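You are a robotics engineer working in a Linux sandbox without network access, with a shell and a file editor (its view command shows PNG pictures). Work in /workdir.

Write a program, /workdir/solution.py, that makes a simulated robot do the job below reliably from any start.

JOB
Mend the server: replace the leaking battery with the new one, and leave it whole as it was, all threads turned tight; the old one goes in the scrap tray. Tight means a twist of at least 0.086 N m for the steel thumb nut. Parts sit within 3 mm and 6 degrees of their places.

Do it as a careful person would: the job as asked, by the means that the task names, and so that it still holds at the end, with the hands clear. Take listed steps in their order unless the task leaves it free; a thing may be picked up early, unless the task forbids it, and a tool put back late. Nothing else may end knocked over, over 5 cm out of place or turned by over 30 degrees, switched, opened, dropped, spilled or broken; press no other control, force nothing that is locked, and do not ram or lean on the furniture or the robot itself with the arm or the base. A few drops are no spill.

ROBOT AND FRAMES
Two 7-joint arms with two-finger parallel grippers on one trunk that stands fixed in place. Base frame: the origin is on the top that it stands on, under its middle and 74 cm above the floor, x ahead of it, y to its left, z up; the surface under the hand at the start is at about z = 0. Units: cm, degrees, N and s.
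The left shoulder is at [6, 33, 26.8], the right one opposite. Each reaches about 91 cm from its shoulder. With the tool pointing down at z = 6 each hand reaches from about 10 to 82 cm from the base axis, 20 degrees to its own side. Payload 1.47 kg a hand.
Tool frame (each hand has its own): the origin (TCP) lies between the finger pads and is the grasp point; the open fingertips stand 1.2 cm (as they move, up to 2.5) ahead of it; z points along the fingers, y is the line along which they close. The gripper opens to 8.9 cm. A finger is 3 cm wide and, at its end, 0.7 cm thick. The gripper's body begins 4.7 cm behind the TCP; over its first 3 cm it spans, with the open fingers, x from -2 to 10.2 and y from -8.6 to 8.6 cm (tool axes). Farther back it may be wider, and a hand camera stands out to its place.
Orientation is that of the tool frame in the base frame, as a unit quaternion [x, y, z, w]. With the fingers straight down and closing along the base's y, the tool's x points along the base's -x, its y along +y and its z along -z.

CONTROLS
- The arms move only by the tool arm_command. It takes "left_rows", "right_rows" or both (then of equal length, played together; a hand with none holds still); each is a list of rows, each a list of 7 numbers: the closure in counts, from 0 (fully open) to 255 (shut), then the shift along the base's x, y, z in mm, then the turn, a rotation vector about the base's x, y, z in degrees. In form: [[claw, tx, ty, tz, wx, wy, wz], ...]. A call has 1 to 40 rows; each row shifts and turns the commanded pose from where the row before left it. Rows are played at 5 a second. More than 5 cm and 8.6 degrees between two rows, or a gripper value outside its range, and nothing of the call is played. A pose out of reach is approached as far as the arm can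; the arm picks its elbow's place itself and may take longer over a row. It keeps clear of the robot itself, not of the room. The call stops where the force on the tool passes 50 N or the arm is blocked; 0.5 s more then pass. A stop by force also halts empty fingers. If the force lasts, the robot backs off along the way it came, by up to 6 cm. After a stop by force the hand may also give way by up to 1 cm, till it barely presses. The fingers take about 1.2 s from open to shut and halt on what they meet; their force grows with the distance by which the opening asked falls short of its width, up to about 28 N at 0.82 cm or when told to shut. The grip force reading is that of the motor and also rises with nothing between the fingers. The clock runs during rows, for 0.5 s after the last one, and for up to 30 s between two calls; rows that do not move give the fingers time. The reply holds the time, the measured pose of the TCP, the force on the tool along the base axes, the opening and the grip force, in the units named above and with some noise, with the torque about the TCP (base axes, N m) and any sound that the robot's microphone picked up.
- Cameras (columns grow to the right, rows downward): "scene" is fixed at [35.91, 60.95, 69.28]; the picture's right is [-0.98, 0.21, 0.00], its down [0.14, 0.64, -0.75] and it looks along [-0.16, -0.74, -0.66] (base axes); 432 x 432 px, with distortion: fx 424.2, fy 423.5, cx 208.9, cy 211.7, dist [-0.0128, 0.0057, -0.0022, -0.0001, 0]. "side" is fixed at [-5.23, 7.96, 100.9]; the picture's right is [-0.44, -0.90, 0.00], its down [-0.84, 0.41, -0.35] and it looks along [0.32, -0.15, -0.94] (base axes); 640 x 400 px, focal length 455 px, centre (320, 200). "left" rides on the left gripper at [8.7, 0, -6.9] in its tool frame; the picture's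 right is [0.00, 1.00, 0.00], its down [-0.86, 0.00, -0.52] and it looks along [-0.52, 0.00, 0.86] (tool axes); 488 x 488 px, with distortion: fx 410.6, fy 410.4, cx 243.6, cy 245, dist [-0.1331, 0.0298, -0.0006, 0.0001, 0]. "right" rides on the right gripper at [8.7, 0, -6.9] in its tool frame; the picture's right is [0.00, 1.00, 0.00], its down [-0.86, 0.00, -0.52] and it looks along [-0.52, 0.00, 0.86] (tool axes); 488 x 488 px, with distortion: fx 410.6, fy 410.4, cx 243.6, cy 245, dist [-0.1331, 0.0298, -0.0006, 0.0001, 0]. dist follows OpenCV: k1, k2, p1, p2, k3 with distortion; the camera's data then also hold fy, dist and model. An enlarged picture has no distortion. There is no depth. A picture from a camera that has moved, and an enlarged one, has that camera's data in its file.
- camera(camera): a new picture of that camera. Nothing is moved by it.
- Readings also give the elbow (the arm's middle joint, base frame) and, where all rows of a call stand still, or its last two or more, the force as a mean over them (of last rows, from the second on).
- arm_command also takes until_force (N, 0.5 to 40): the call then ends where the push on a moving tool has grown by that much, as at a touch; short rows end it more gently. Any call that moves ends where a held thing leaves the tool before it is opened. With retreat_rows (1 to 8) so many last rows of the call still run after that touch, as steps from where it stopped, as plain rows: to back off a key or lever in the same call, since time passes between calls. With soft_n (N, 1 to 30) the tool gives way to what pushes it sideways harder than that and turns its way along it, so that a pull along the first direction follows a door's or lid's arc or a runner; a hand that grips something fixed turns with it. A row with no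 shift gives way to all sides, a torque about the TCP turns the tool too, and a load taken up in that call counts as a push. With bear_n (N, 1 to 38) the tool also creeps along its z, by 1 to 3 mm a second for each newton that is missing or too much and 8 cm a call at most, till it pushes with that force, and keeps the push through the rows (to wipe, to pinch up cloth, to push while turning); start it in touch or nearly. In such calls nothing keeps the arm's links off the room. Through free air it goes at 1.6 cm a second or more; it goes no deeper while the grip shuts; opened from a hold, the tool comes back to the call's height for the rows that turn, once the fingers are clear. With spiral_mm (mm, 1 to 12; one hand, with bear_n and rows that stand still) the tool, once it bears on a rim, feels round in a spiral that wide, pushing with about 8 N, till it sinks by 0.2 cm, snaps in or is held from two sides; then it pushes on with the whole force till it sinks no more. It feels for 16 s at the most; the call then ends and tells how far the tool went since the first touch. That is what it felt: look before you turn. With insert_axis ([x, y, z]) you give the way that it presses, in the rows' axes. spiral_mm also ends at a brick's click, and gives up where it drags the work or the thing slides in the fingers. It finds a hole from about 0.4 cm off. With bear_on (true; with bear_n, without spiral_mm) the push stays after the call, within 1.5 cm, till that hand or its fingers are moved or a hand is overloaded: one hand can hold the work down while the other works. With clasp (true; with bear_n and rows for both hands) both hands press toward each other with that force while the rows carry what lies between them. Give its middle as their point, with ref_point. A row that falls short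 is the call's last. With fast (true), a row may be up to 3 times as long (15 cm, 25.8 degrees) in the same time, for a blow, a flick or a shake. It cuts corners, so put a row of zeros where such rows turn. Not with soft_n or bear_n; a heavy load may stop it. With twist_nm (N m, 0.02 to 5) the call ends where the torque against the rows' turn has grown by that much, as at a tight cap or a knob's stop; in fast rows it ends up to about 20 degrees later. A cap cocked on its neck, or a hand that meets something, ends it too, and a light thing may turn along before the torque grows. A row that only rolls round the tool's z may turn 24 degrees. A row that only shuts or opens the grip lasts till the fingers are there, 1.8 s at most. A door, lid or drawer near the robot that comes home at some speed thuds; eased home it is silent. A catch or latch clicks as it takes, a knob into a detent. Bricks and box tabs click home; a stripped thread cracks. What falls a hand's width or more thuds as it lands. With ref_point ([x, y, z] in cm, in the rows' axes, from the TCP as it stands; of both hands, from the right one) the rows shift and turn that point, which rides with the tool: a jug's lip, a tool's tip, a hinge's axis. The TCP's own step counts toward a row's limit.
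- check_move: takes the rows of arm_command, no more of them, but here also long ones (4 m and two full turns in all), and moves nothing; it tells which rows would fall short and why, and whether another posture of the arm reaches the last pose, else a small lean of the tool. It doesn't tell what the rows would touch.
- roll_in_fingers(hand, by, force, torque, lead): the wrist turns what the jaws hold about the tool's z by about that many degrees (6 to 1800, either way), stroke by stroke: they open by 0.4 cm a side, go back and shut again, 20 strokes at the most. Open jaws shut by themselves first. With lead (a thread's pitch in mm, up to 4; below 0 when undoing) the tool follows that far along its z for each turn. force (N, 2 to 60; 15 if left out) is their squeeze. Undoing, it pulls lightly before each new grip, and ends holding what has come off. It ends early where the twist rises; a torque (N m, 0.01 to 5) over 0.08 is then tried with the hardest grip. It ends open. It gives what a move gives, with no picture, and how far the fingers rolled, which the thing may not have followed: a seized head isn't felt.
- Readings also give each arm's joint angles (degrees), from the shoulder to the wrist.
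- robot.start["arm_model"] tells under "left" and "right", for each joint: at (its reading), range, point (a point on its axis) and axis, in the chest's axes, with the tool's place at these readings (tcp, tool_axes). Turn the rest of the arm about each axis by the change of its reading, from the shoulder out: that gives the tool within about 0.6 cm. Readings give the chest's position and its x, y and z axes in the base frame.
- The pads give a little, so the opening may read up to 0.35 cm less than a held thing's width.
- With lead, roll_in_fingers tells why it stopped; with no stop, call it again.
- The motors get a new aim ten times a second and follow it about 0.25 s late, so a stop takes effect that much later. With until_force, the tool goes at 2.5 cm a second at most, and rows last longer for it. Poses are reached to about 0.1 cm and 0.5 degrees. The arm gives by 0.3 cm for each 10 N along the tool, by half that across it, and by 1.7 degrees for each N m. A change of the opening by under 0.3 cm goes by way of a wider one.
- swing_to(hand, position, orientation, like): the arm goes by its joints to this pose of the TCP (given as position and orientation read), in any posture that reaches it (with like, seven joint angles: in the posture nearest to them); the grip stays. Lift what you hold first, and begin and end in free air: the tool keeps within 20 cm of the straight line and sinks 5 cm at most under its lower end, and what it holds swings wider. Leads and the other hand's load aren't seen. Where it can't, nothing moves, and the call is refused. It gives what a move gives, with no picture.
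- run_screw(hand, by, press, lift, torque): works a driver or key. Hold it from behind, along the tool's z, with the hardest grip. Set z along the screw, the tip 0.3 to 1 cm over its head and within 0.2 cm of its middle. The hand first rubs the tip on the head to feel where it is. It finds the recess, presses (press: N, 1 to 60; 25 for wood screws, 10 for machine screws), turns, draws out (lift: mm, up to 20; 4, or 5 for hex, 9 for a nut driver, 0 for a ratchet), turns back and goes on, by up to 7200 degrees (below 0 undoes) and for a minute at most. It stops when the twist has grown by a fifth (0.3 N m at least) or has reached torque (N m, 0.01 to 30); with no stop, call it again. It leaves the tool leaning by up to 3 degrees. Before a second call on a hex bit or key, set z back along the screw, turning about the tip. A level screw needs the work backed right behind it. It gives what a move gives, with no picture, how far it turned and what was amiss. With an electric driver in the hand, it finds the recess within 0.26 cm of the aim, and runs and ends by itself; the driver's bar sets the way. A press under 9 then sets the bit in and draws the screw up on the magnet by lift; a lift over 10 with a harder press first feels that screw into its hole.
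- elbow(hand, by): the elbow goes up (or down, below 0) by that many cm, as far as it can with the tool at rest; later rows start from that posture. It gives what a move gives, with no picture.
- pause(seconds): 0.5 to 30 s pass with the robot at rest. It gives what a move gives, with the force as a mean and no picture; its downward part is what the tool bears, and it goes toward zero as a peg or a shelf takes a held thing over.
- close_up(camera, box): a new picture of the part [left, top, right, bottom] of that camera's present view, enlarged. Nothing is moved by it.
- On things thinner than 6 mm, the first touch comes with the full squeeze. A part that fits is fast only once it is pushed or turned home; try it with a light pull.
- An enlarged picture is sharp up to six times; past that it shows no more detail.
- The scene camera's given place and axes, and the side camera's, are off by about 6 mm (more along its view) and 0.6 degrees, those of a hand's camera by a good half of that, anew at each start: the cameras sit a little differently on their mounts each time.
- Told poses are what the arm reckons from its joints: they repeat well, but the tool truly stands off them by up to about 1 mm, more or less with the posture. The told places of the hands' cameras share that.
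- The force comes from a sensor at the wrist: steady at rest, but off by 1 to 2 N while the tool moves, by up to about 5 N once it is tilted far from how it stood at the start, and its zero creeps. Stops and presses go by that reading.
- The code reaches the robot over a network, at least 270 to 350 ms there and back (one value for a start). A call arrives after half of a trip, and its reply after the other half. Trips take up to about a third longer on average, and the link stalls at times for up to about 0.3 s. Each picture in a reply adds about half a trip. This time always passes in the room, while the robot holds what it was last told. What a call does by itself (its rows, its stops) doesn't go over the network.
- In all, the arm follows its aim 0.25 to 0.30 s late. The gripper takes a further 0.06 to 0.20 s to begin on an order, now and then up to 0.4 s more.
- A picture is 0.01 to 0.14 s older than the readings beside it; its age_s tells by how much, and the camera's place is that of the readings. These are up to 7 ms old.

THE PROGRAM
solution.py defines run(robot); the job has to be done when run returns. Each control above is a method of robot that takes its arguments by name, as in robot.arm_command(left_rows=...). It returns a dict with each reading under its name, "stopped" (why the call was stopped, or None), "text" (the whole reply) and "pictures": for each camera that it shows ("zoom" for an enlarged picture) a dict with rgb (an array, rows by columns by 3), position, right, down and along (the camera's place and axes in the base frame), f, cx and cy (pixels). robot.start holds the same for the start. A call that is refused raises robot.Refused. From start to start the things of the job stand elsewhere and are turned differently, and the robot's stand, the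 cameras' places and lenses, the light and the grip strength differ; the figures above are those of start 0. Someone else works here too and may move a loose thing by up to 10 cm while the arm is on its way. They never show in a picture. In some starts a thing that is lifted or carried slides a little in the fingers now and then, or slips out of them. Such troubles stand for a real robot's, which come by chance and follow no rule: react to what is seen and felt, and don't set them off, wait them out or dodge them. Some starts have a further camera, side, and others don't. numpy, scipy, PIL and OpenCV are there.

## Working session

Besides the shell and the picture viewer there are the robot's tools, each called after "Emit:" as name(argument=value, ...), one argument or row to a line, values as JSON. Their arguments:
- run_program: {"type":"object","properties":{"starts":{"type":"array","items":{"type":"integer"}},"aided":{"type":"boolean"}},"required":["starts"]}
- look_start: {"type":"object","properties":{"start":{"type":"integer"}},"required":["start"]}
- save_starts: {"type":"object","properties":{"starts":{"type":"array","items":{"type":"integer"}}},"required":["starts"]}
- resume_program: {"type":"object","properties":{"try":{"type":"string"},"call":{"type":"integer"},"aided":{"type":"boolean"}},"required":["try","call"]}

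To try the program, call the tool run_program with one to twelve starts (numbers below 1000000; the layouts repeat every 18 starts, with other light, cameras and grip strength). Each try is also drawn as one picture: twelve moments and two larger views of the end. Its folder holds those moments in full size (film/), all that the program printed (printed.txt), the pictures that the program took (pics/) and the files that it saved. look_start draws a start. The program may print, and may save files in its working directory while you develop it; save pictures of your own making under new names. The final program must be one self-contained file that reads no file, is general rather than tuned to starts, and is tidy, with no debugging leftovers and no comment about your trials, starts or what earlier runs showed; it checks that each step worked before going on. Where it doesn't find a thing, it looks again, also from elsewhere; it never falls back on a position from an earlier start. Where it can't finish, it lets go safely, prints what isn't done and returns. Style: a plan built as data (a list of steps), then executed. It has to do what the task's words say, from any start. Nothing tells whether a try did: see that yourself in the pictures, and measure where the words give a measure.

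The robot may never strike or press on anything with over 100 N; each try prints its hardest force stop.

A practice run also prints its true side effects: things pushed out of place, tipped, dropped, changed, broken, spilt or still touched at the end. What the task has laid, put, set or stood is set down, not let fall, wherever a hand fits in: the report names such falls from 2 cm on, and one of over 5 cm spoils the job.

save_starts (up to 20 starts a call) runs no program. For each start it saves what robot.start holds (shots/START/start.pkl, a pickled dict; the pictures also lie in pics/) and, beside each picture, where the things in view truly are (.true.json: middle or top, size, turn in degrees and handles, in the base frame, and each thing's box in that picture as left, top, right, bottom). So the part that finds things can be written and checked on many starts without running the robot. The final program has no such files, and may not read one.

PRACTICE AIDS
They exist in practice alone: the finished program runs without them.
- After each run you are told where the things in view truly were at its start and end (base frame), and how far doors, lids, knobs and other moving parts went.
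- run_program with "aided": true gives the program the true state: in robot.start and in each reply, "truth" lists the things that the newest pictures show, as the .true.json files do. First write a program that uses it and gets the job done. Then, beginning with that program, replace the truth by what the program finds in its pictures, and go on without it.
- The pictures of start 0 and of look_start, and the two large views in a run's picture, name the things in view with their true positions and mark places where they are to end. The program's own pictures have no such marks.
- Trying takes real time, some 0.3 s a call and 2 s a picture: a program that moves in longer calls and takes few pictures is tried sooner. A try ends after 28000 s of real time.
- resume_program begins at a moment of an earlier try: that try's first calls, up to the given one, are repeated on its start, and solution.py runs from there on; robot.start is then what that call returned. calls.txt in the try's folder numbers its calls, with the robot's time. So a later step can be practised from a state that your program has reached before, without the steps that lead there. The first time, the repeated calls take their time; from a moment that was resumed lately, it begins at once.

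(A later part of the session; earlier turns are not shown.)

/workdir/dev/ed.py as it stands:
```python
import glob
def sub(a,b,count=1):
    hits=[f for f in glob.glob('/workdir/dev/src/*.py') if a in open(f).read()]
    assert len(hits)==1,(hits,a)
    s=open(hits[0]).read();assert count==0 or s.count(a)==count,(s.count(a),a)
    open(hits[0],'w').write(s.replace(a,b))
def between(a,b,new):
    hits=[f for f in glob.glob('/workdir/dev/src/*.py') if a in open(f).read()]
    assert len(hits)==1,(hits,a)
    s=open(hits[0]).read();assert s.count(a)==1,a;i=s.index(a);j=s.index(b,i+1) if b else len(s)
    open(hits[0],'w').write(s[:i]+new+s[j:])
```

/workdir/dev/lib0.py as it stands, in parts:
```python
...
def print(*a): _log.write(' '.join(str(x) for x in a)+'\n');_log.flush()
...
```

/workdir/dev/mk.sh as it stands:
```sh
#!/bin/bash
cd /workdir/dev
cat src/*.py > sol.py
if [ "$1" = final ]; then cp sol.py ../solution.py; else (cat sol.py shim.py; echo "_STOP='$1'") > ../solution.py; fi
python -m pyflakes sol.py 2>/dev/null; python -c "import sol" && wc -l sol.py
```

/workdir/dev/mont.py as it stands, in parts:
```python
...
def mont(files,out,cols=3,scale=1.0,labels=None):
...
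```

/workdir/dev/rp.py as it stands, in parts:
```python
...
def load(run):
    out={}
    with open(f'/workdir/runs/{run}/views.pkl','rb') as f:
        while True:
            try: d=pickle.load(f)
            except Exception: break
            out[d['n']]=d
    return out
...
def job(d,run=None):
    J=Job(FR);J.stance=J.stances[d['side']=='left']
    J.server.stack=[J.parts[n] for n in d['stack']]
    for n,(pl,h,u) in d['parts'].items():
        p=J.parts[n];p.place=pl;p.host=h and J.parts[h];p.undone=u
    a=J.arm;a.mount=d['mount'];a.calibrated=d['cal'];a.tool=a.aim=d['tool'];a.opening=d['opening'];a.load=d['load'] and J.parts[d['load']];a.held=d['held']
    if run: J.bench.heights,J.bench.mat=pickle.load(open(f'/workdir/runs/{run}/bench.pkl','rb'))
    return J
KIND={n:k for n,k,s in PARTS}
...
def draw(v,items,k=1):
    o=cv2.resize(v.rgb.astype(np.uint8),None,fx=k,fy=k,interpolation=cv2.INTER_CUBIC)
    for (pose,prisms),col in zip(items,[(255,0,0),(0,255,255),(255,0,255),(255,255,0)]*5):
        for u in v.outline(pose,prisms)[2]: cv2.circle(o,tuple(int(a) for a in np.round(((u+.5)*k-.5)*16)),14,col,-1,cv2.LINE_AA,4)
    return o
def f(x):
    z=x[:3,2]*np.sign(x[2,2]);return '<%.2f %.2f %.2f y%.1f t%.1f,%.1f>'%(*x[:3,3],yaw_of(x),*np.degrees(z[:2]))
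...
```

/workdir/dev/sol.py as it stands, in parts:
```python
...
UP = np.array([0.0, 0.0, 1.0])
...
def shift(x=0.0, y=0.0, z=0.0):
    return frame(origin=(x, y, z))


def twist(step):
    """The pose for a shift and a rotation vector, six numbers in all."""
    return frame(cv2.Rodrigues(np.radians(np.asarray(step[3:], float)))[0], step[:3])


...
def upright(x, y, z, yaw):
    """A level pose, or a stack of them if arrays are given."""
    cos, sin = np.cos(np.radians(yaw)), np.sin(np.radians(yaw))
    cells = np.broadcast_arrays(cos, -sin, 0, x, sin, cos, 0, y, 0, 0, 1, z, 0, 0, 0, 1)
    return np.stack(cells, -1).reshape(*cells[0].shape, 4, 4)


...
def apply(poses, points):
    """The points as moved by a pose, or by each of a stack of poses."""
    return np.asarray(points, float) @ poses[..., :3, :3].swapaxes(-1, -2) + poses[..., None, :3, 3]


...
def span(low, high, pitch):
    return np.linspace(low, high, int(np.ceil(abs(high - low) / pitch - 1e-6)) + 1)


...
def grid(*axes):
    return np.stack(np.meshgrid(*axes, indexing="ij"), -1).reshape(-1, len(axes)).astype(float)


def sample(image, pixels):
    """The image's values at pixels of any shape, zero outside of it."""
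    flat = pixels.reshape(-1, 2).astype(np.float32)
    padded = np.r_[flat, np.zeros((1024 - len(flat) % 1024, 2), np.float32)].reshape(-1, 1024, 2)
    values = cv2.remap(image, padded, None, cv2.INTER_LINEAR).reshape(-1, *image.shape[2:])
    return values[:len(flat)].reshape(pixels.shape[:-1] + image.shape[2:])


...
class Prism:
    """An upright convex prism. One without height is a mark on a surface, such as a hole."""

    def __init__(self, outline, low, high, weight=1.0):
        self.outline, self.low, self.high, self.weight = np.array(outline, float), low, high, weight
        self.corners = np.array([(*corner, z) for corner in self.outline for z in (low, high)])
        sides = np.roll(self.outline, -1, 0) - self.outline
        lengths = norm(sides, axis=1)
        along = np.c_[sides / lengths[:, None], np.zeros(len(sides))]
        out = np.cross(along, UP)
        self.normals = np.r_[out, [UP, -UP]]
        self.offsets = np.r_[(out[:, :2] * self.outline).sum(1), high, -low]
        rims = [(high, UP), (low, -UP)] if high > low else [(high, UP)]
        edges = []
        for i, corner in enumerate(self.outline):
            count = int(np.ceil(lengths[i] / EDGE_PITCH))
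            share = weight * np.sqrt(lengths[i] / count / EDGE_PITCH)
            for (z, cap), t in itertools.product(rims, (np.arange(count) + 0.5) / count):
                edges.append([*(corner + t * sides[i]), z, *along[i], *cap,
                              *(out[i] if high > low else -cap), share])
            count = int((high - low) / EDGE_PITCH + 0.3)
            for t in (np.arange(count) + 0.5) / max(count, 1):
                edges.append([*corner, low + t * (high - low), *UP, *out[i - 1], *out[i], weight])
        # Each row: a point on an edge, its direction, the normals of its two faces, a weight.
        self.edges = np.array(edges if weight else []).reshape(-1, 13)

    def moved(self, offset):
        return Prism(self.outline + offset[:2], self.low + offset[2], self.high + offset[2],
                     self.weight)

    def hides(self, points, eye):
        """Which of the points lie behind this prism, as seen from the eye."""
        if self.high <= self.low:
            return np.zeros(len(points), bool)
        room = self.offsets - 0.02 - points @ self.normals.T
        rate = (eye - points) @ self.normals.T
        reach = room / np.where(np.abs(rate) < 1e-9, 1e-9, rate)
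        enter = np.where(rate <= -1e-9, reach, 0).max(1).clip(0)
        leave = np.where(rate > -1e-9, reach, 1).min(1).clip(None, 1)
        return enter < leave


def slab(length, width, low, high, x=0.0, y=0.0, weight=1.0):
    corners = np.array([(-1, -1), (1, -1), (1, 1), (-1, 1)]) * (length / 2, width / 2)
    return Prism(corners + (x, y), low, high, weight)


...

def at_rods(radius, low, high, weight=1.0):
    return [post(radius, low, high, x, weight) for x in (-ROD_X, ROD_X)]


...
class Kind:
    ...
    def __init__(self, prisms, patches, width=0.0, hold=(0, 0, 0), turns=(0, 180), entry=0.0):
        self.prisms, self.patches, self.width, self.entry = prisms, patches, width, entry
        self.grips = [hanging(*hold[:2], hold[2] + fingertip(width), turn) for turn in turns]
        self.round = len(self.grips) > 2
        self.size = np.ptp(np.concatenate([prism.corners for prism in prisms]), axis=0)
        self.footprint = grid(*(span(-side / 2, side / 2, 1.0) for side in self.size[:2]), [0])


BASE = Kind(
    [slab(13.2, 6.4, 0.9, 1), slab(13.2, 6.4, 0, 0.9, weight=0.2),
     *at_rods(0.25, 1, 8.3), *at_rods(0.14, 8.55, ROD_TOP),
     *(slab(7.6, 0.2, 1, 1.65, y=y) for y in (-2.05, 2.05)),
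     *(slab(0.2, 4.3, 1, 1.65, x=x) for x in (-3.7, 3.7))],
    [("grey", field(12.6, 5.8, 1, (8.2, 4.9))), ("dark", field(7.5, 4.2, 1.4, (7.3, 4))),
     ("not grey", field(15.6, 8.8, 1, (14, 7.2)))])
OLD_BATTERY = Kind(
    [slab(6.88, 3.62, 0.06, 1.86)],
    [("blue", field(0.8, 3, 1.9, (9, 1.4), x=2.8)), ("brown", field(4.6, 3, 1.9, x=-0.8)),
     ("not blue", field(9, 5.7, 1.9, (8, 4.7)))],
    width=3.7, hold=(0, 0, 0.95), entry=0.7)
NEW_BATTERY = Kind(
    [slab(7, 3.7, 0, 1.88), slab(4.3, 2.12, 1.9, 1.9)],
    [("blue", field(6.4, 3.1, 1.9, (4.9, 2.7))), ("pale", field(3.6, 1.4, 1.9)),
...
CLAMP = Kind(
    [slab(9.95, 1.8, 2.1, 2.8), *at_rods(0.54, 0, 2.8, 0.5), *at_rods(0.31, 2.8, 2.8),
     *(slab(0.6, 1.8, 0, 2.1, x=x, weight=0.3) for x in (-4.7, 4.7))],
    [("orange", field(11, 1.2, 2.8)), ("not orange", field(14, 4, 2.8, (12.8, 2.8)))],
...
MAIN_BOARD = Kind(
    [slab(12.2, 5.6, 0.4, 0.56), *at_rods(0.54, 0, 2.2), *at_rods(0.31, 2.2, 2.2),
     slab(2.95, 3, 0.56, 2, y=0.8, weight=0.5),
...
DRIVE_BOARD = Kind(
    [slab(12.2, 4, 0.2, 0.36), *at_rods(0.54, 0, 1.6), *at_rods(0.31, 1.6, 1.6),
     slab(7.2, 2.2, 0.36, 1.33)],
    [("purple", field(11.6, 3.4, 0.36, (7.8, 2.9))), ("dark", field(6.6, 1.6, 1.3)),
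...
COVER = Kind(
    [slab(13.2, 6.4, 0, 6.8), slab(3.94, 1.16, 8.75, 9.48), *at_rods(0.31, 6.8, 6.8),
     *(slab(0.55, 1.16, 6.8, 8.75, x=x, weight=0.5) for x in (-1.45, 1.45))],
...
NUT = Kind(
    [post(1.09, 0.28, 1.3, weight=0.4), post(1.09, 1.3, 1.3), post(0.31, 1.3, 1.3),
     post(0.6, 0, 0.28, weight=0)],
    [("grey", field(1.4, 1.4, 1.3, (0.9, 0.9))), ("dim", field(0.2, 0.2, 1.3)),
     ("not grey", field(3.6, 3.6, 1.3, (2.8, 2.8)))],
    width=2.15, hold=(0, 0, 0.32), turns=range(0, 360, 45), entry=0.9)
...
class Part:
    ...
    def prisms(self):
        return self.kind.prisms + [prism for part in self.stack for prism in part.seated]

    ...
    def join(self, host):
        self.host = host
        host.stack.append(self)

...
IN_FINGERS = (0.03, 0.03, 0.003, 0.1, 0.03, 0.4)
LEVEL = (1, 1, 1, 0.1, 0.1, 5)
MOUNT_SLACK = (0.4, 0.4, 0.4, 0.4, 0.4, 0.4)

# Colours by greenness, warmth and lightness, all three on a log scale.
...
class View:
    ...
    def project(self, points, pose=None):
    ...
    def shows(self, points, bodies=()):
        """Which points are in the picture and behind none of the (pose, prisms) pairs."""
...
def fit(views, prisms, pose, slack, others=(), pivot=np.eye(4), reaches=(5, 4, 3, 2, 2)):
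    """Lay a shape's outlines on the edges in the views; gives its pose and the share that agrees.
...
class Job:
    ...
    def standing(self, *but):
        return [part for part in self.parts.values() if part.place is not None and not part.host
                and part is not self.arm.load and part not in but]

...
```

View /workdir/view/a.png

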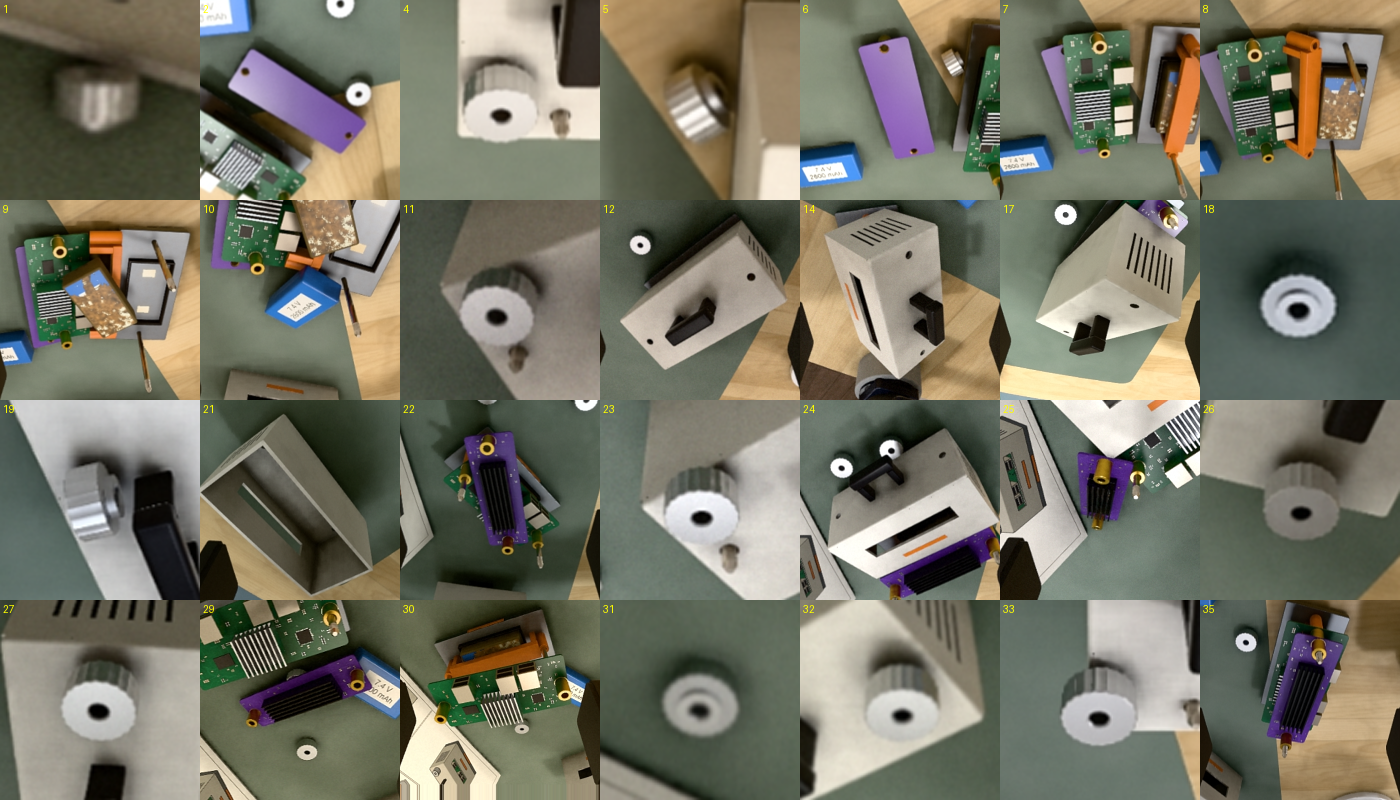

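```bash
cd /workdir/dev; cp -r src old/src_020; python - <<'E'
from ed import *
sub('''    def __init__(self, outline, low, high, weight=1.0):
        self.outline, self.low, self.high, self.weight = np.array(outline, float), low, high, weight
''','''    def __init__(self, outline, low, high, weight=1.0, colour=None):
        self.outline, self.low, self.high = np.array(outline, float), low, high
        self.weight, self.colour = weight, colour
''')
sub('''                     self.weight)

''','''                     self.weight)

    def depth(self, points):
        """How far inside the prism the points are; negative outside."""
        return (self.offsets - points @ self.normals.T).min(-1)

    def skin(self, pitch):
        """Points on the faces of the box round the prism, with normals as long as their area."""
        low, size = self.corners.min(0), np.ptp(self.corners, axis=0)
        counts, rows = np.ceil(size / pitch).clip(1), []
        for axis, side in itertools.product(range(3), (0, 1)) if size[2] else [(2, 1)]:
            points = grid(*([side] if other == axis else (np.arange(count) + 0.5) / count
                            for other, count in enumerate(counts)))
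            normal = np.eye(3)[axis] * (2 * side - 1) * np.delete(size / counts, axis).prod()
            rows += [[*point, *normal] for point in low + points * size]
        return np.array(rows)

''')
between('def slab(','def at_rods','''def slab(length, width, low, high, x=0.0, y=0.0, weight=1.0, colour=None):
    corners = np.array([(-1, -1), (1, -1), (1, 1), (-1, 1)]) * (length / 2, width / 2)
    return Prism(corners + (x, y), low, high, weight, colour)


def post(radius, low, high, x=0.0, weight=1.0):
    angles = np.linspace(0, 2 * np.pi, 20, endpoint=False)
    return Prism(radius * np.c_[np.cos(angles), np.sin(angles)] + (x, 0), low, high, weight)


''')
sub('''        self.size = np.ptp(np.concatenate([prism.corners for prism in prisms]), axis=0)
''','''        self.corners = np.concatenate([prism.corners for prism in prisms])
        self.size = np.ptp(self.corners, axis=0)
        self.middle = shift(z=self.size[2] / 2)
''')
sub('''for side in self.size[:2]), [0])

''','''for side in self.size[:2]), [0])

    @cached_property
    def skins(self):
        """The coloured faces that no other prism covers, as (colour, skin) pairs."""
        skins = []
        for prism in self.prisms:
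            if prism.colour:
                skin = prism.skin(np.sqrt(self.size[0] * self.size[1:].sum()) / 8)
                outside = skin[:, :3] + 0.05 * np.sign(skin[:, 3:])
                covers = [other.depth(outside) > -0.04 for other in self.prisms if other is not prism]
                skins.append((prism.colour, skin[~np.any(covers, axis=0)]))
        return skins

''')
sub("[slab(6.88, 3.62, 0.06, 1.86)]",'[slab(6.88, 3.62, 0.06, 1.86, colour="blue"),\n     slab(5.2, 3.4, 1.9, 1.9, x=-0.8, weight=0, colour="brown")]')
sub("[slab(7, 3.7, 0, 1.88), slab(4.3, 2.12, 1.9, 1.9)]",'[slab(7, 3.7, 0, 1.88, colour="blue"), slab(4.3, 2.12, 1.9, 1.9, colour="pale")]')
sub("[slab(9.95, 1.8, 2.1, 2.8), *at_rods(0.54, 0, 2.8, 0.5), *at_rods(0.31, 2.8, 2.8),\n     *(slab(0.6, 1.8, 0, 2.1, x=x, weight=0.3)",'[slab(9.95, 1.8, 2.1, 2.8, colour="orange"),\n     *at_rods(0.54, 0, 2.8, 0.5), *at_rods(0.31, 2.8, 2.8),\n     *(slab(0.6, 1.8, 0, 2.1, x=x, weight=0.3, colour="orange")')
sub("slab(12.2, 5.6, 0.4, 0.56)",'slab(12.2, 5.6, 0.4, 0.56, colour="green")')
sub("slab(12.2, 4, 0.2, 0.36)",'slab(12.2, 4, 0.2, 0.36, colour="purple")')
sub("slab(7.2, 2.2, 0.36, 1.33)",'slab(7.2, 2.2, 0.36, 1.33, colour="dark")')
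sub("[slab(13.2, 6.4, 0, 6.8), slab(3.94, 1.16, 8.75, 9.48), *at_rods",'[slab(13.2, 6.4, 0, 6.8, colour="grey"), slab(3.94, 1.16, 8.75, 9.48, colour="dark"),\n     *at_rods')
sub("[post(1.09, 0.28, 1.3, weight=0.4), post(1.09, 1.3, 1.3), post(0.31, 1.3, 1.3),\n     post(0.6, 0, 0.28, weight=0)]","[post(1.09, 0.35, 1.3, weight=0.4), post(1.09, 1.3, 1.3), post(0.31, 1.3, 1.3),\n     post(0.7, 0, 0.35, weight=0.4), post(0.31, -0.01, 0)]")
E
cat > src/3b_locate.py <<'E'
def evidence(views, kind, poses, blur):
    """How well the views bear out each of many poses of a thing: by outlines, and by colours."""
    edges = np.concatenate([prism.edges for prism in kind.prisms])
    edges = edges[np.random.default_rng(0).permutation(len(edges))[:160]]
    points, ahead = apply(poses, edges[:, :3]), apply(poses, edges[:, :3] + 0.1 * edges[:, 3:6])
    area = sum(norm(skin[:, 3:], axis=1).sum() for _, skin in kind.skins) / 3
    by_outline, by_colour = np.zeros((2, len(poses)))
    for view in views:
        eyes = apply(inv(poses), [view.pose[:3, 3]])[:, 0]
        first, second = (eyes @ normals.T - (edges[:, :3] * normals).sum(1)
                         for normals in (edges[:, 6:9], edges[:, 9:12]))
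        weights, pixels = edges[:, 12] * (first * second < 0), view.project(points)
        x, y = np.moveaxis(view.project(ahead) - pixels, -1, 0)
        grain = sample(cv2.GaussianBlur(view.grain, (0, 0), blur), pixels) * np.hypot(1, blur / 2)
        support = (grain[..., 0] * (y * y - x * x) - grain[..., 1] * 2 * x * y) / (x * x + y * y + 1e-9)
        by_outline += (weights * support).sum(1) / (weights.sum(1) + 1)
        for colour, skin in kind.skins:
            facing = (eyes @ skin[:, 3:].T).clip(0) / norm(eyes, axis=1)[:, None]
            chart = cv2.GaussianBlur((view.colour(colour) - 0.4) * view.clear, (0, 0), blur)
            by_colour += (facing * sample(chart, view.project(apply(poses, skin[:, :3])))).sum(1) / area
    return (by_outline + by_colour) / len(views)


def inside(bodies, points):
    """How deep the points lie in any of the (pose, prisms) pairs; negative outside."""
    return np.max([prism.depth(local) for pose, prisms in bodies
                   for local in [apply(inv(pose), points)] for prism in prisms], axis=0)


def seeds(views, kind, places, others, rng):
    """Poses to start the search for a fallen thing from, over the given places on the bench."""
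    if kind.round:
        points = np.repeat(np.c_[places, np.full(len(places), 0.85)], 6, 0)
        points[:, :2] += rng.uniform(-0.5, 0.5, (len(points), 2))
        for _ in range(50):
            points[inside(others, points - 0.75 * UP) > 0, 2] += 0.2
        charts = [view.colour("not mat") * view.colour("not wood") for view in views]
    else:
        points = np.concatenate([np.c_[places, np.full(len(places), z)] for z in span(0.5, 11.5, 1)])
        charts = [np.max([view.colour(colour) for colour in kind.tints], axis=0) for view in views]
    hits = np.mean([sample(cv2.blur(chart * view.clear, (15, 15)), view.project(points))
                    * (inside(others, points) < 0) for view, chart in zip(views, charts)], axis=0) ** 4 + 1e-9
    count = 12000 if kind.round else 6000
    turns = Rotation.random(count, random_state=rng)
    if kind.round:
        turns = Rotation.from_euler("ZX", np.c_[rng.uniform(0, 360, count), rng.choice((0, 90, 90), count)], True)
    poses = upright(*rng.choice(points, count, p=hits / hits.sum()).T, 0)
    poses[:, :3, :3] = turns.as_matrix()
    return poses @ inv(kind.middle)


def locate(views, kind, places, others, guesses=()):
    """The pose of a thing that may lie any way up, and the share of it that agrees.

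    Many poses climb toward more evidence by random steps; the best few are then fitted.
    """
    rng = np.random.default_rng(len(views))

    def scores(poses, blur):
        free = inside(others, (poses @ kind.middle)[:, :3, 3]) < 0.2
        return free * np.concatenate([evidence(views, kind, batch, blur)
                                      for batch in np.array_split(poses, len(poses) // 1000 + 1)])

    def best(poses, count, blur):
        kept = np.zeros((0, 4, 4))
        for pose in poses[np.argsort(-scores(poses, blur))]:
            if len(kept) < count and (np.abs((kept - pose) * (3, 3, 3, 1)).max((1, 2)) > 1).all():
                kept = np.r_[kept, [pose]]
        return kept

    def climb(poses, stride, blur):
        steps = rng.normal(0, stride, (1500 // len(poses), len(poses), 6)) * (rng.random((1, 1, 6)) < 2)
        steps *= rng.random(steps.shape) < 0.5
        steps[0] = 0
        moves = upright(*steps.reshape(-1, 6).T[:3], 0)
        moves[:, :3, :3] = Rotation.from_rotvec(steps.reshape(-1, 6)[:, 3:] / levers).as_matrix()
        trials = poses @ kind.middle @ moves.reshape(*steps.shape[:2], 4, 4) @ inv(kind.middle)
        return trials[scores(trials.reshape(-1, 4, 4), blur).reshape(steps.shape[:2]).argmax(0), range(len(poses))]

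    levers = np.sqrt(kind.size @ kind.size - kind.size ** 2) / 2.5
    poses, stride = seeds(views, kind, places, others, rng), 0.4 * np.sqrt(kind.size[0])
    flips = np.array([kind.middle @ np.diag([x, y, x * y, 1]) @ inv(kind.middle) for x in (1, -1) for y in (1, -1)])
    for count, blur in ((60, 4), (24, 2.5), (8, 1.5)):
        poses = best(poses, count, blur)
        if count == 8:
            poses = np.concatenate(poses[:4, None] @ flips)
        for _ in range(4):
            poses, stride = climb(poses, stride, blur), 0.82 * stride
    found = [fit(views, kind.prisms, pose, ANY_WAY, others, kind.middle)
             for pose in [*best(poses, 6, 1), *guesses]]
    marks = scores(np.array([pose for pose, _ in found]), 1) + [share / 2 for _, share in found]
    return found[marks.argmax()]


E
python - <<'E'
from ed import *
sub("LEVEL = (1, 1, 1, 0.1, 0.1, 5)\n","LEVEL = (1, 1, 1, 0.1, 0.1, 5)\nANY_WAY = (1, 1, 1, 10, 10, 10)\n")
sub("for colour in kind.tints]","for colour, _ in kind.skins[:1]]")
E
./mk.sh ""; cat > t14.py <<'E'
from rp import *
A=pickle.load(open('drops.pkl','rb'))
def one(i):
    c=A[i];d=c['views'][0];J=job(d,c['run']);part=J.parts[c['name']];V=[view(x,False) for x in c['views']];t=time.time()
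    others=[(p.pose,p.prisms) for p in J.standing(part)];B=J.bench
    ok=ndimage.minimum_filter(B.heights,5)<3
    out=[]
    pose=part.pose
    for vs,r in ((V[:4],18),(V,3))[:1+(len(V)>4 and '-2' in sys.argv)]:
        pl=B.places[ok&(norm(B.places-(pose@part.kind.middle)[:2,3],axis=2)<r)]
        pose,sh=locate(vs,part.kind,pl,others,[pose] if r<5 else [])
        T=c['truth'];e=norm((pose@part.kind.middle)[:3,3]-T[1]);tl=np.degrees(np.arccos(pose[2,2].clip(-1,1)))
        out.append('err %.2f tilt %.0f/%d share %.2f %s'%(e,tl,T[3],sh,'' if e<.4 and abs(tl-T[3])<12 else 'BAD'))
    return '%d %s %s %.0fs'%(i,c['name'],' | '.join(out),time.time()-t),pose
if __name__=='__main__':
    import multiprocessing as mp
    cv2.setNumThreads(0)
    ids=[int(a) for a in sys.argv[1:] if a[0]!='-'] or range(len(A));R={}
    with mp.Pool(2) as p:
        for i,(s,pose) in zip(ids,p.imap(one,ids)):
            R[i]=pose
            if 'BAD' in s or '-q' not in sys.argv: print(s,flush=True)
    pickle.dump(R,open('loc.pkl','wb'))
E
OMP_NUM_THREADS=1 OPENBLAS_NUM_THREADS=1 python t14.py
```

```text
1616 sol.py
0 drive board err 0.18 tilt 0/0 share 0.71  4s
1 left nut err 24.48 tilt 69/90 share 0.49 BAD 3s
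2 drive board err 0.31 tilt 179/180 share 0.73  4s
3 battery clamp err 2.17 tilt 172/0 share 0.39 BAD 4s
4 left nut err 17.85 tilt 95/0 share 0.45 BAD 3s
5 right nut err 17.68 tilt 71/90 share 0.30 BAD 3s
6 drive board err 0.27 tilt 179/180 share 0.67  4s
7 main board err 0.13 tilt 9/8 share 0.76  3s
8 battery clamp err 0.17 tilt 42/46 share 0.62  4s
9 leaking battery err 15.39 tilt 178/4 share 0.80 BAD 4s
10 new battery err 0.09 tilt 26/25 share 0.73  4s
11 left nut err 19.27 tilt 66/0 share 0.27 BAD 3s
12 cover err 2.76 tilt 164/16 share 0.82 BAD 4s
13 right nut err 0.06 tilt 1/0 share 0.80  3s
14 cover err 0.10 tilt 41/40 share 0.72  4s
15 left nut err 15.61 tilt 77/0 share 0.35 BAD 3s
16 right nut err 0.10 tilt 2/0 share 0.80  3s
17 cover err 0.08 tilt 25/26 share 0.76  4s
18 left nut err 0.25 tilt 0/180 share 0.87 BAD 3s
19 right nut err 19.45 tilt 80/90 share 0.34 BAD 3s
20 right nut err 0.07 tilt 1/0 share 0.82  3s
21 cover err 20.52 tilt 169/180 share 0.46 BAD 4s
22 drive board err 0.15 tilt 4/4 share 0.73  4s
23 left nut err 11.90 tilt 111/0 share 0.39 BAD 3s
24 cover err 2.74 tilt 102/78 share 0.92 BAD 4s
25 drive board err 0.12 tilt 32/32 share 0.75  4s
26 left nut err 17.32 tilt 126/0 share 0.42 BAD 3s
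27 right nut err 18.41 tilt 125/0 share 0.38 BAD 3s
28 left nut err 16.43 tilt 71/0 share 0.41 BAD 3s
29 drive board err 0.18 tilt 13/12 share 0.80  4s
30 main board err 0.08 tilt 3/3 share 0.76  3s
31 left nut err 0.28 tilt 3/180 share 0.73 BAD 3s
32 right nut err 12.56 tilt 75/0 share 0.33 BAD 3s
33 left nut err 15.79 tilt 79/0 share 0.39 BAD 3s
34 right nut err 0.13 tilt 3/0 share 0.86  3s
35 drive board err 0.26 tilt 1/0 share 0.78  4s
```

```bash
cd /workdir/dev; python - <<'E'
from ed import *
sub("self.middle = shift(z=self.size[2] / 2)","self.middle = shift(*prisms[0].corners.mean(0))")
sub("marks = scores(np.array([pose for pose, _ in found]), 1) + [share / 2 for _, share in found]","marks = scores(np.array([pose for pose, _ in found]), 1) * [share for _, share in found]")
E
sed -i "s/e=norm((pose@part.kind.middle)\[:3,3\]-T\[1\])/e=norm((pose@shift(z=MID[c['name']]))[:3,3]-T[1])/" t14.py; ./mk.sh ""; export OMP_NUM_THREADS=1 OPENBLAS_NUM_THREADS=1; python t14.py -q 1 3 4 5 9 11 12 15 19 21 23 24 26 27 28 32 33
cat > t15.py <<'E'
from rp import *
A=pickle.load(open('drops.pkl','rb'));R=pickle.load(open('loc.pkl','rb'));ims=[];ids=[int(a) for a in sys.argv[1:]]
for i in ids:
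    c=A[i];V=[view(x,False) for x in c['views'][:4]];v=max(V,key=lambda v:v.shows(np.array([R[i][:3,3],c['truth'][1]])).sum())
    o=draw(v,[(R[i],KIND[c['name']].prisms)]);cv2.circle(o,tuple(v.project(np.array(c['truth'][1])).astype(int)),25,(255,255,0),1);ims.append(o)
mont(ims,'../view/a.png',4,.7,ids)
E
python t15.py 4 5 9 15 21 23 27 28
```

```text
1616 sol.py
1 left nut err 24.44 tilt 110/90 share 0.41 BAD 3s
4 left nut err 16.68 tilt 85/0 share 0.36 BAD 3s
5 right nut err 17.78 tilt 73/90 share 0.40 BAD 3s
9 leaking battery err 15.40 tilt 178/4 share 0.80 BAD 3s
11 left nut err 17.50 tilt 128/0 share 0.43 BAD 3s
15 left nut err 15.56 tilt 111/0 share 0.39 BAD 3s
19 right nut err 19.80 tilt 73/90 share 0.37 BAD 3s
21 cover err 20.52 tilt 169/180 share 0.46 BAD 4s
23 left nut err 11.04 tilt 63/0 share 0.43 BAD 3s
24 cover err 2.73 tilt 102/78 share 0.92 BAD 3s
26 left nut err 16.85 tilt 55/0 share 0.51 BAD 3s
27 right nut err 18.40 tilt 125/0 share 0.40 BAD 3s
28 left nut err 17.28 tilt 115/0 share 0.41 BAD 3s
32 right nut err 12.32 tilt 81/0 share 0.32 BAD 3s
33 left nut err 16.02 tilt 79/0 share 0.33 BAD 3s
```

View /workdir/view/a.png

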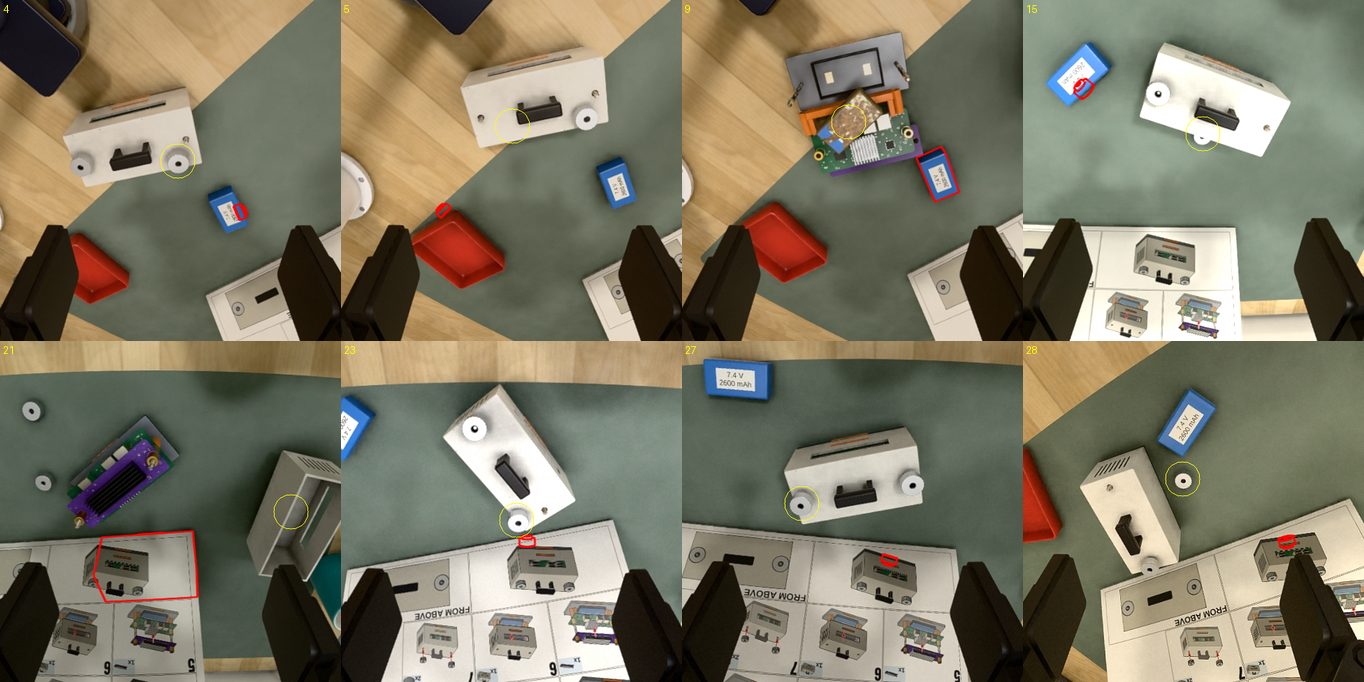

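```bash
cd /workdir/dev; python - <<'E'
from ed import *
sub("points[inside(others, points - 0.75 * UP) > 0, 2] += 0.2","points[inside(others, points - 0.7 * UP) > -0.05, 2] += 0.2")
sub("def post(radius, low, high, x=0.0, weight=1.0):","def post(radius, low, high, x=0.0, weight=1.0, colour=None):")
sub("+ (x, 0), low, high, weight)","+ (x, 0), low, high, weight, colour)")
sub("[post(1.09, 0.35, 1.3, weight=0.4), post(1.09, 1.3, 1.3), post(0.31, 1.3, 1.3),\n     post(0.7, 0, 0.35, weight=0.4), post(0.31, -0.01, 0)]",
'[post(1.09, 0.35, 1.3, weight=0.5, colour="grey"), post(1.09, 1.3, 1.3),\n     post(0.7, 0, 0.35, weight=0.5), post(0.31, 1.3, 1.3, weight=2), post(0.31, -0.01, 0, weight=2)]')
sub("skins.append((prism.colour, skin[~np.any(covers, axis=0)]))","skins.append((prism.colour, skin[~np.any(covers, axis=0) & (prism.depth(outside) > -0.2)]))")
between("def evidence(","def inside(",'''def evidence(views, kind, poses, others, blur):
    """How well the views bear out each of many poses of a thing: by outlines, and by colours."""
    edges = np.concatenate([prism.edges for prism in kind.prisms])
    edges = edges[np.random.default_rng(0).permutation(len(edges))[:160]]
    points, ahead = apply(poses, edges[:, :3]), apply(poses, edges[:, :3] + 0.1 * edges[:, 3:6])
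    area = sum(norm(skin[:, 3:], axis=1).sum() for _, skin in kind.skins) / (1.5 if kind.round else 3)
    total, looks = 0, 1.0
    for view in views:
        eyes = apply(inv(poses), [view.pose[:3, 3]])[:, 0]
        first, second = (eyes @ normals.T - (edges[:, :3] * normals).sum(1)
                         for normals in (edges[:, 6:9], edges[:, 9:12]))
        weights, pixels = edges[:, 12] * (first * second < 0), view.project(points)
        x, y = np.moveaxis(view.project(ahead) - pixels, -1, 0)
        grain = sample(cv2.GaussianBlur(view.grain, (0, 0), blur), pixels) * np.hypot(1, blur / 2)
        support = (grain[..., 0] * (y * y - x * x) - grain[..., 1] * 2 * x * y) / (x * x + y * y + 1e-9)
        score = (weights * support).sum(1) / (weights.sum(1) + 0.1 * edges[:, 12].sum())
        for colour, skin in kind.skins:
            facing = (eyes @ skin[:, 3:].T).clip(0) / norm(eyes, axis=1)[:, None]
            chart = cv2.GaussianBlur((view.colour(colour) - 0.4) * view.clear, (0, 0), blur)
            score += (facing * sample(chart, view.project(apply(poses, skin[:, :3])))).sum(1) / area
        shown = view.shows((poses @ kind.middle)[:, :3, 3] + UP * kind.size[2] / 2, others)
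        total, looks = total + shown * score, looks + shown
    return total / looks


''')
sub('''free = inside(others, (poses @ kind.middle)[:, :3, 3]) < 0.2''','''free = inside(others, (poses @ kind.middle)[:, :3, 3]) < 0.15 * kind.size.min()''')
sub("evidence(views, kind, batch, blur)","evidence(views, kind, batch, others, blur)")
E
sed -i "s/J.standing(part)\]/J.standing(part,J.tray)]/; s/minimum_filter(B.heights,5)<3/minimum_filter(B.heights,3)<3/" t14.py;  ./mk.sh ""; export OMP_NUM_THREADS=1 OPENBLAS_NUM_THREADS=1; python t14.py -q -2
```

```text
1618 sol.py
1 left nut err 12.80 tilt 21/90 share 0.26 BAD 5s
5 right nut err 10.92 tilt 1/90 share 0.65 BAD | err 10.92 tilt 1/90 share 0.64 BAD 12s
9 leaking battery err 15.40 tilt 178/4 share 0.79 BAD | err 15.34 tilt 163/4 share 0.43 BAD 12s
17 cover err 2.64 tilt 155/26 share 0.91 BAD | err 0.08 tilt 25/26 share 0.75  13s
18 left nut err 0.24 tilt 0/180 share 0.84 BAD | err 0.26 tilt 0/180 share 0.77 BAD 13s
19 right nut err 1.39 tilt 20/90 share 0.51 BAD | err 0.48 tilt 22/90 share 0.46 BAD 13s
21 cover err 20.52 tilt 169/180 share 0.46 BAD | err 20.52 tilt 169/180 share 0.45 BAD 12s
24 cover err 2.73 tilt 102/78 share 0.92 BAD | err 0.12 tilt 79/78 share 0.74  12s
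31 left nut err 0.27 tilt 4/180 share 0.70 BAD | err 0.29 tilt 3/180 share 0.73 BAD 13s
```

```bash
cd /workdir/dev; cat > t16.py <<'E'
from rp import *
A=pickle.load(open('drops.pkl','rb'));R=pickle.load(open('loc.pkl','rb'));ims=[]
for i,fl in ((18,1),(31,1),(13,0),(19,2),(5,2)):
    c=A[i];V=[view(x,False) for x in c['views']];T=c['truth'];J=job(c['views'][0],c['run']);others=[(J.server.pose,J.server.prisms)]
    H=[upright(*T[1],y)@twist([0,0,0,a,0,0])@shift(z=-.66) for y,a in ([(0,180),(0,0)] if fl==1 else [(0,0),(0,180)] if fl==0 else [(y,90) for y in range(0,360,20)])]
    F=[fit(V,NUT.prisms,h,ANY_WAY,others,NUT.middle) for h in H];ev=evidence(V,NUT,np.array([p for p,_ in F]+[R[i]]),others,1)
    k=0 if fl<2 else ev[:-1].argmax();print(i,f(F[k][0]),[round(s,2) for _,s in F][:18],ev)
    for v in V[4:8:2]:
        u=v.project(np.array(T[1]));K=5;h=34 if T[1][2]<5 else 48
        for dr in (0,1):
            o=draw(v,[(F[k][0],NUT.prisms)] if dr else [],K);ims.append(cv2.resize(cv2.getRectSubPix(o,(2*h*K,2*h*K),tuple((u+.5)*K)),(250,250),interpolation=cv2.INTER_AREA))
mont([ims[k] for k in range(len(ims)) if k%4!=2],'../view/a.png',6,.9)
E
python t16.py
```

```text
18 <36.82 -17.73 1.41 y0.2 t0.2,0.4> [np.float64(0.66), np.float64(0.76)] [0.42 0.59 0.6 ]
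31 <44.35 1.05 1.43 y-2.5 t0.8,0.0> [np.float64(0.59), np.float64(0.72)] [0.37 0.55 0.56]
13 <18.50 4.37 0.01 y1.4 t0.4,0.1> [np.float64(0.8), np.float64(0.49)] [0.59 0.34 0.6 ]
19 <27.75 -27.68 9.00 y107.1 t-54.7,-16.7> [np.float64(0.4), np.float64(0.41), np.float64(0.41), np.float64(0.4), np.float64(0.38), np.float64(0.66), np.float64(0.66), np.float64(0.45), np.float64(0.43), np.float64(0.33), np.float64(0.35), np.float64(0.38), np.float64(0.4), np.float64(0.34), np.float64(0.42), np.float64(0.37), np.float64(0.42), np.float64(0.34)] [0.21 0.21 0.2  0.22 0.22 0.26 0.26 0.24 0.26 0.23 0.2  0.21 0.2  0.15 0.15 0.15 0.14 0.19 0.42]
5 <18.81 -7.20 0.72 y-77.9 t-53.9,-11.4> [np.float64(0.41), np.float64(0.38), np.float64(0.45), np.float64(0.44), np.float64(0.61), np.float64(0.65), np.float64(0.37), np.float64(0.42), np.float64(0.37), np.float64(0.4), np.float64(0.48), np.float64(0.47), np.float64(0.48), np.float64(0.45), np.float64(0.55), np.float64(0.46), np.float64(0.39), np.float64(0.46)] [ 0.09  0.07  0.12  0.1   0.13  0.12  0.09  0.06  0.06  0.09  0.12  0.13  0.13  0.12  0.15  0.12  0.05 -0.01  0.54]
```

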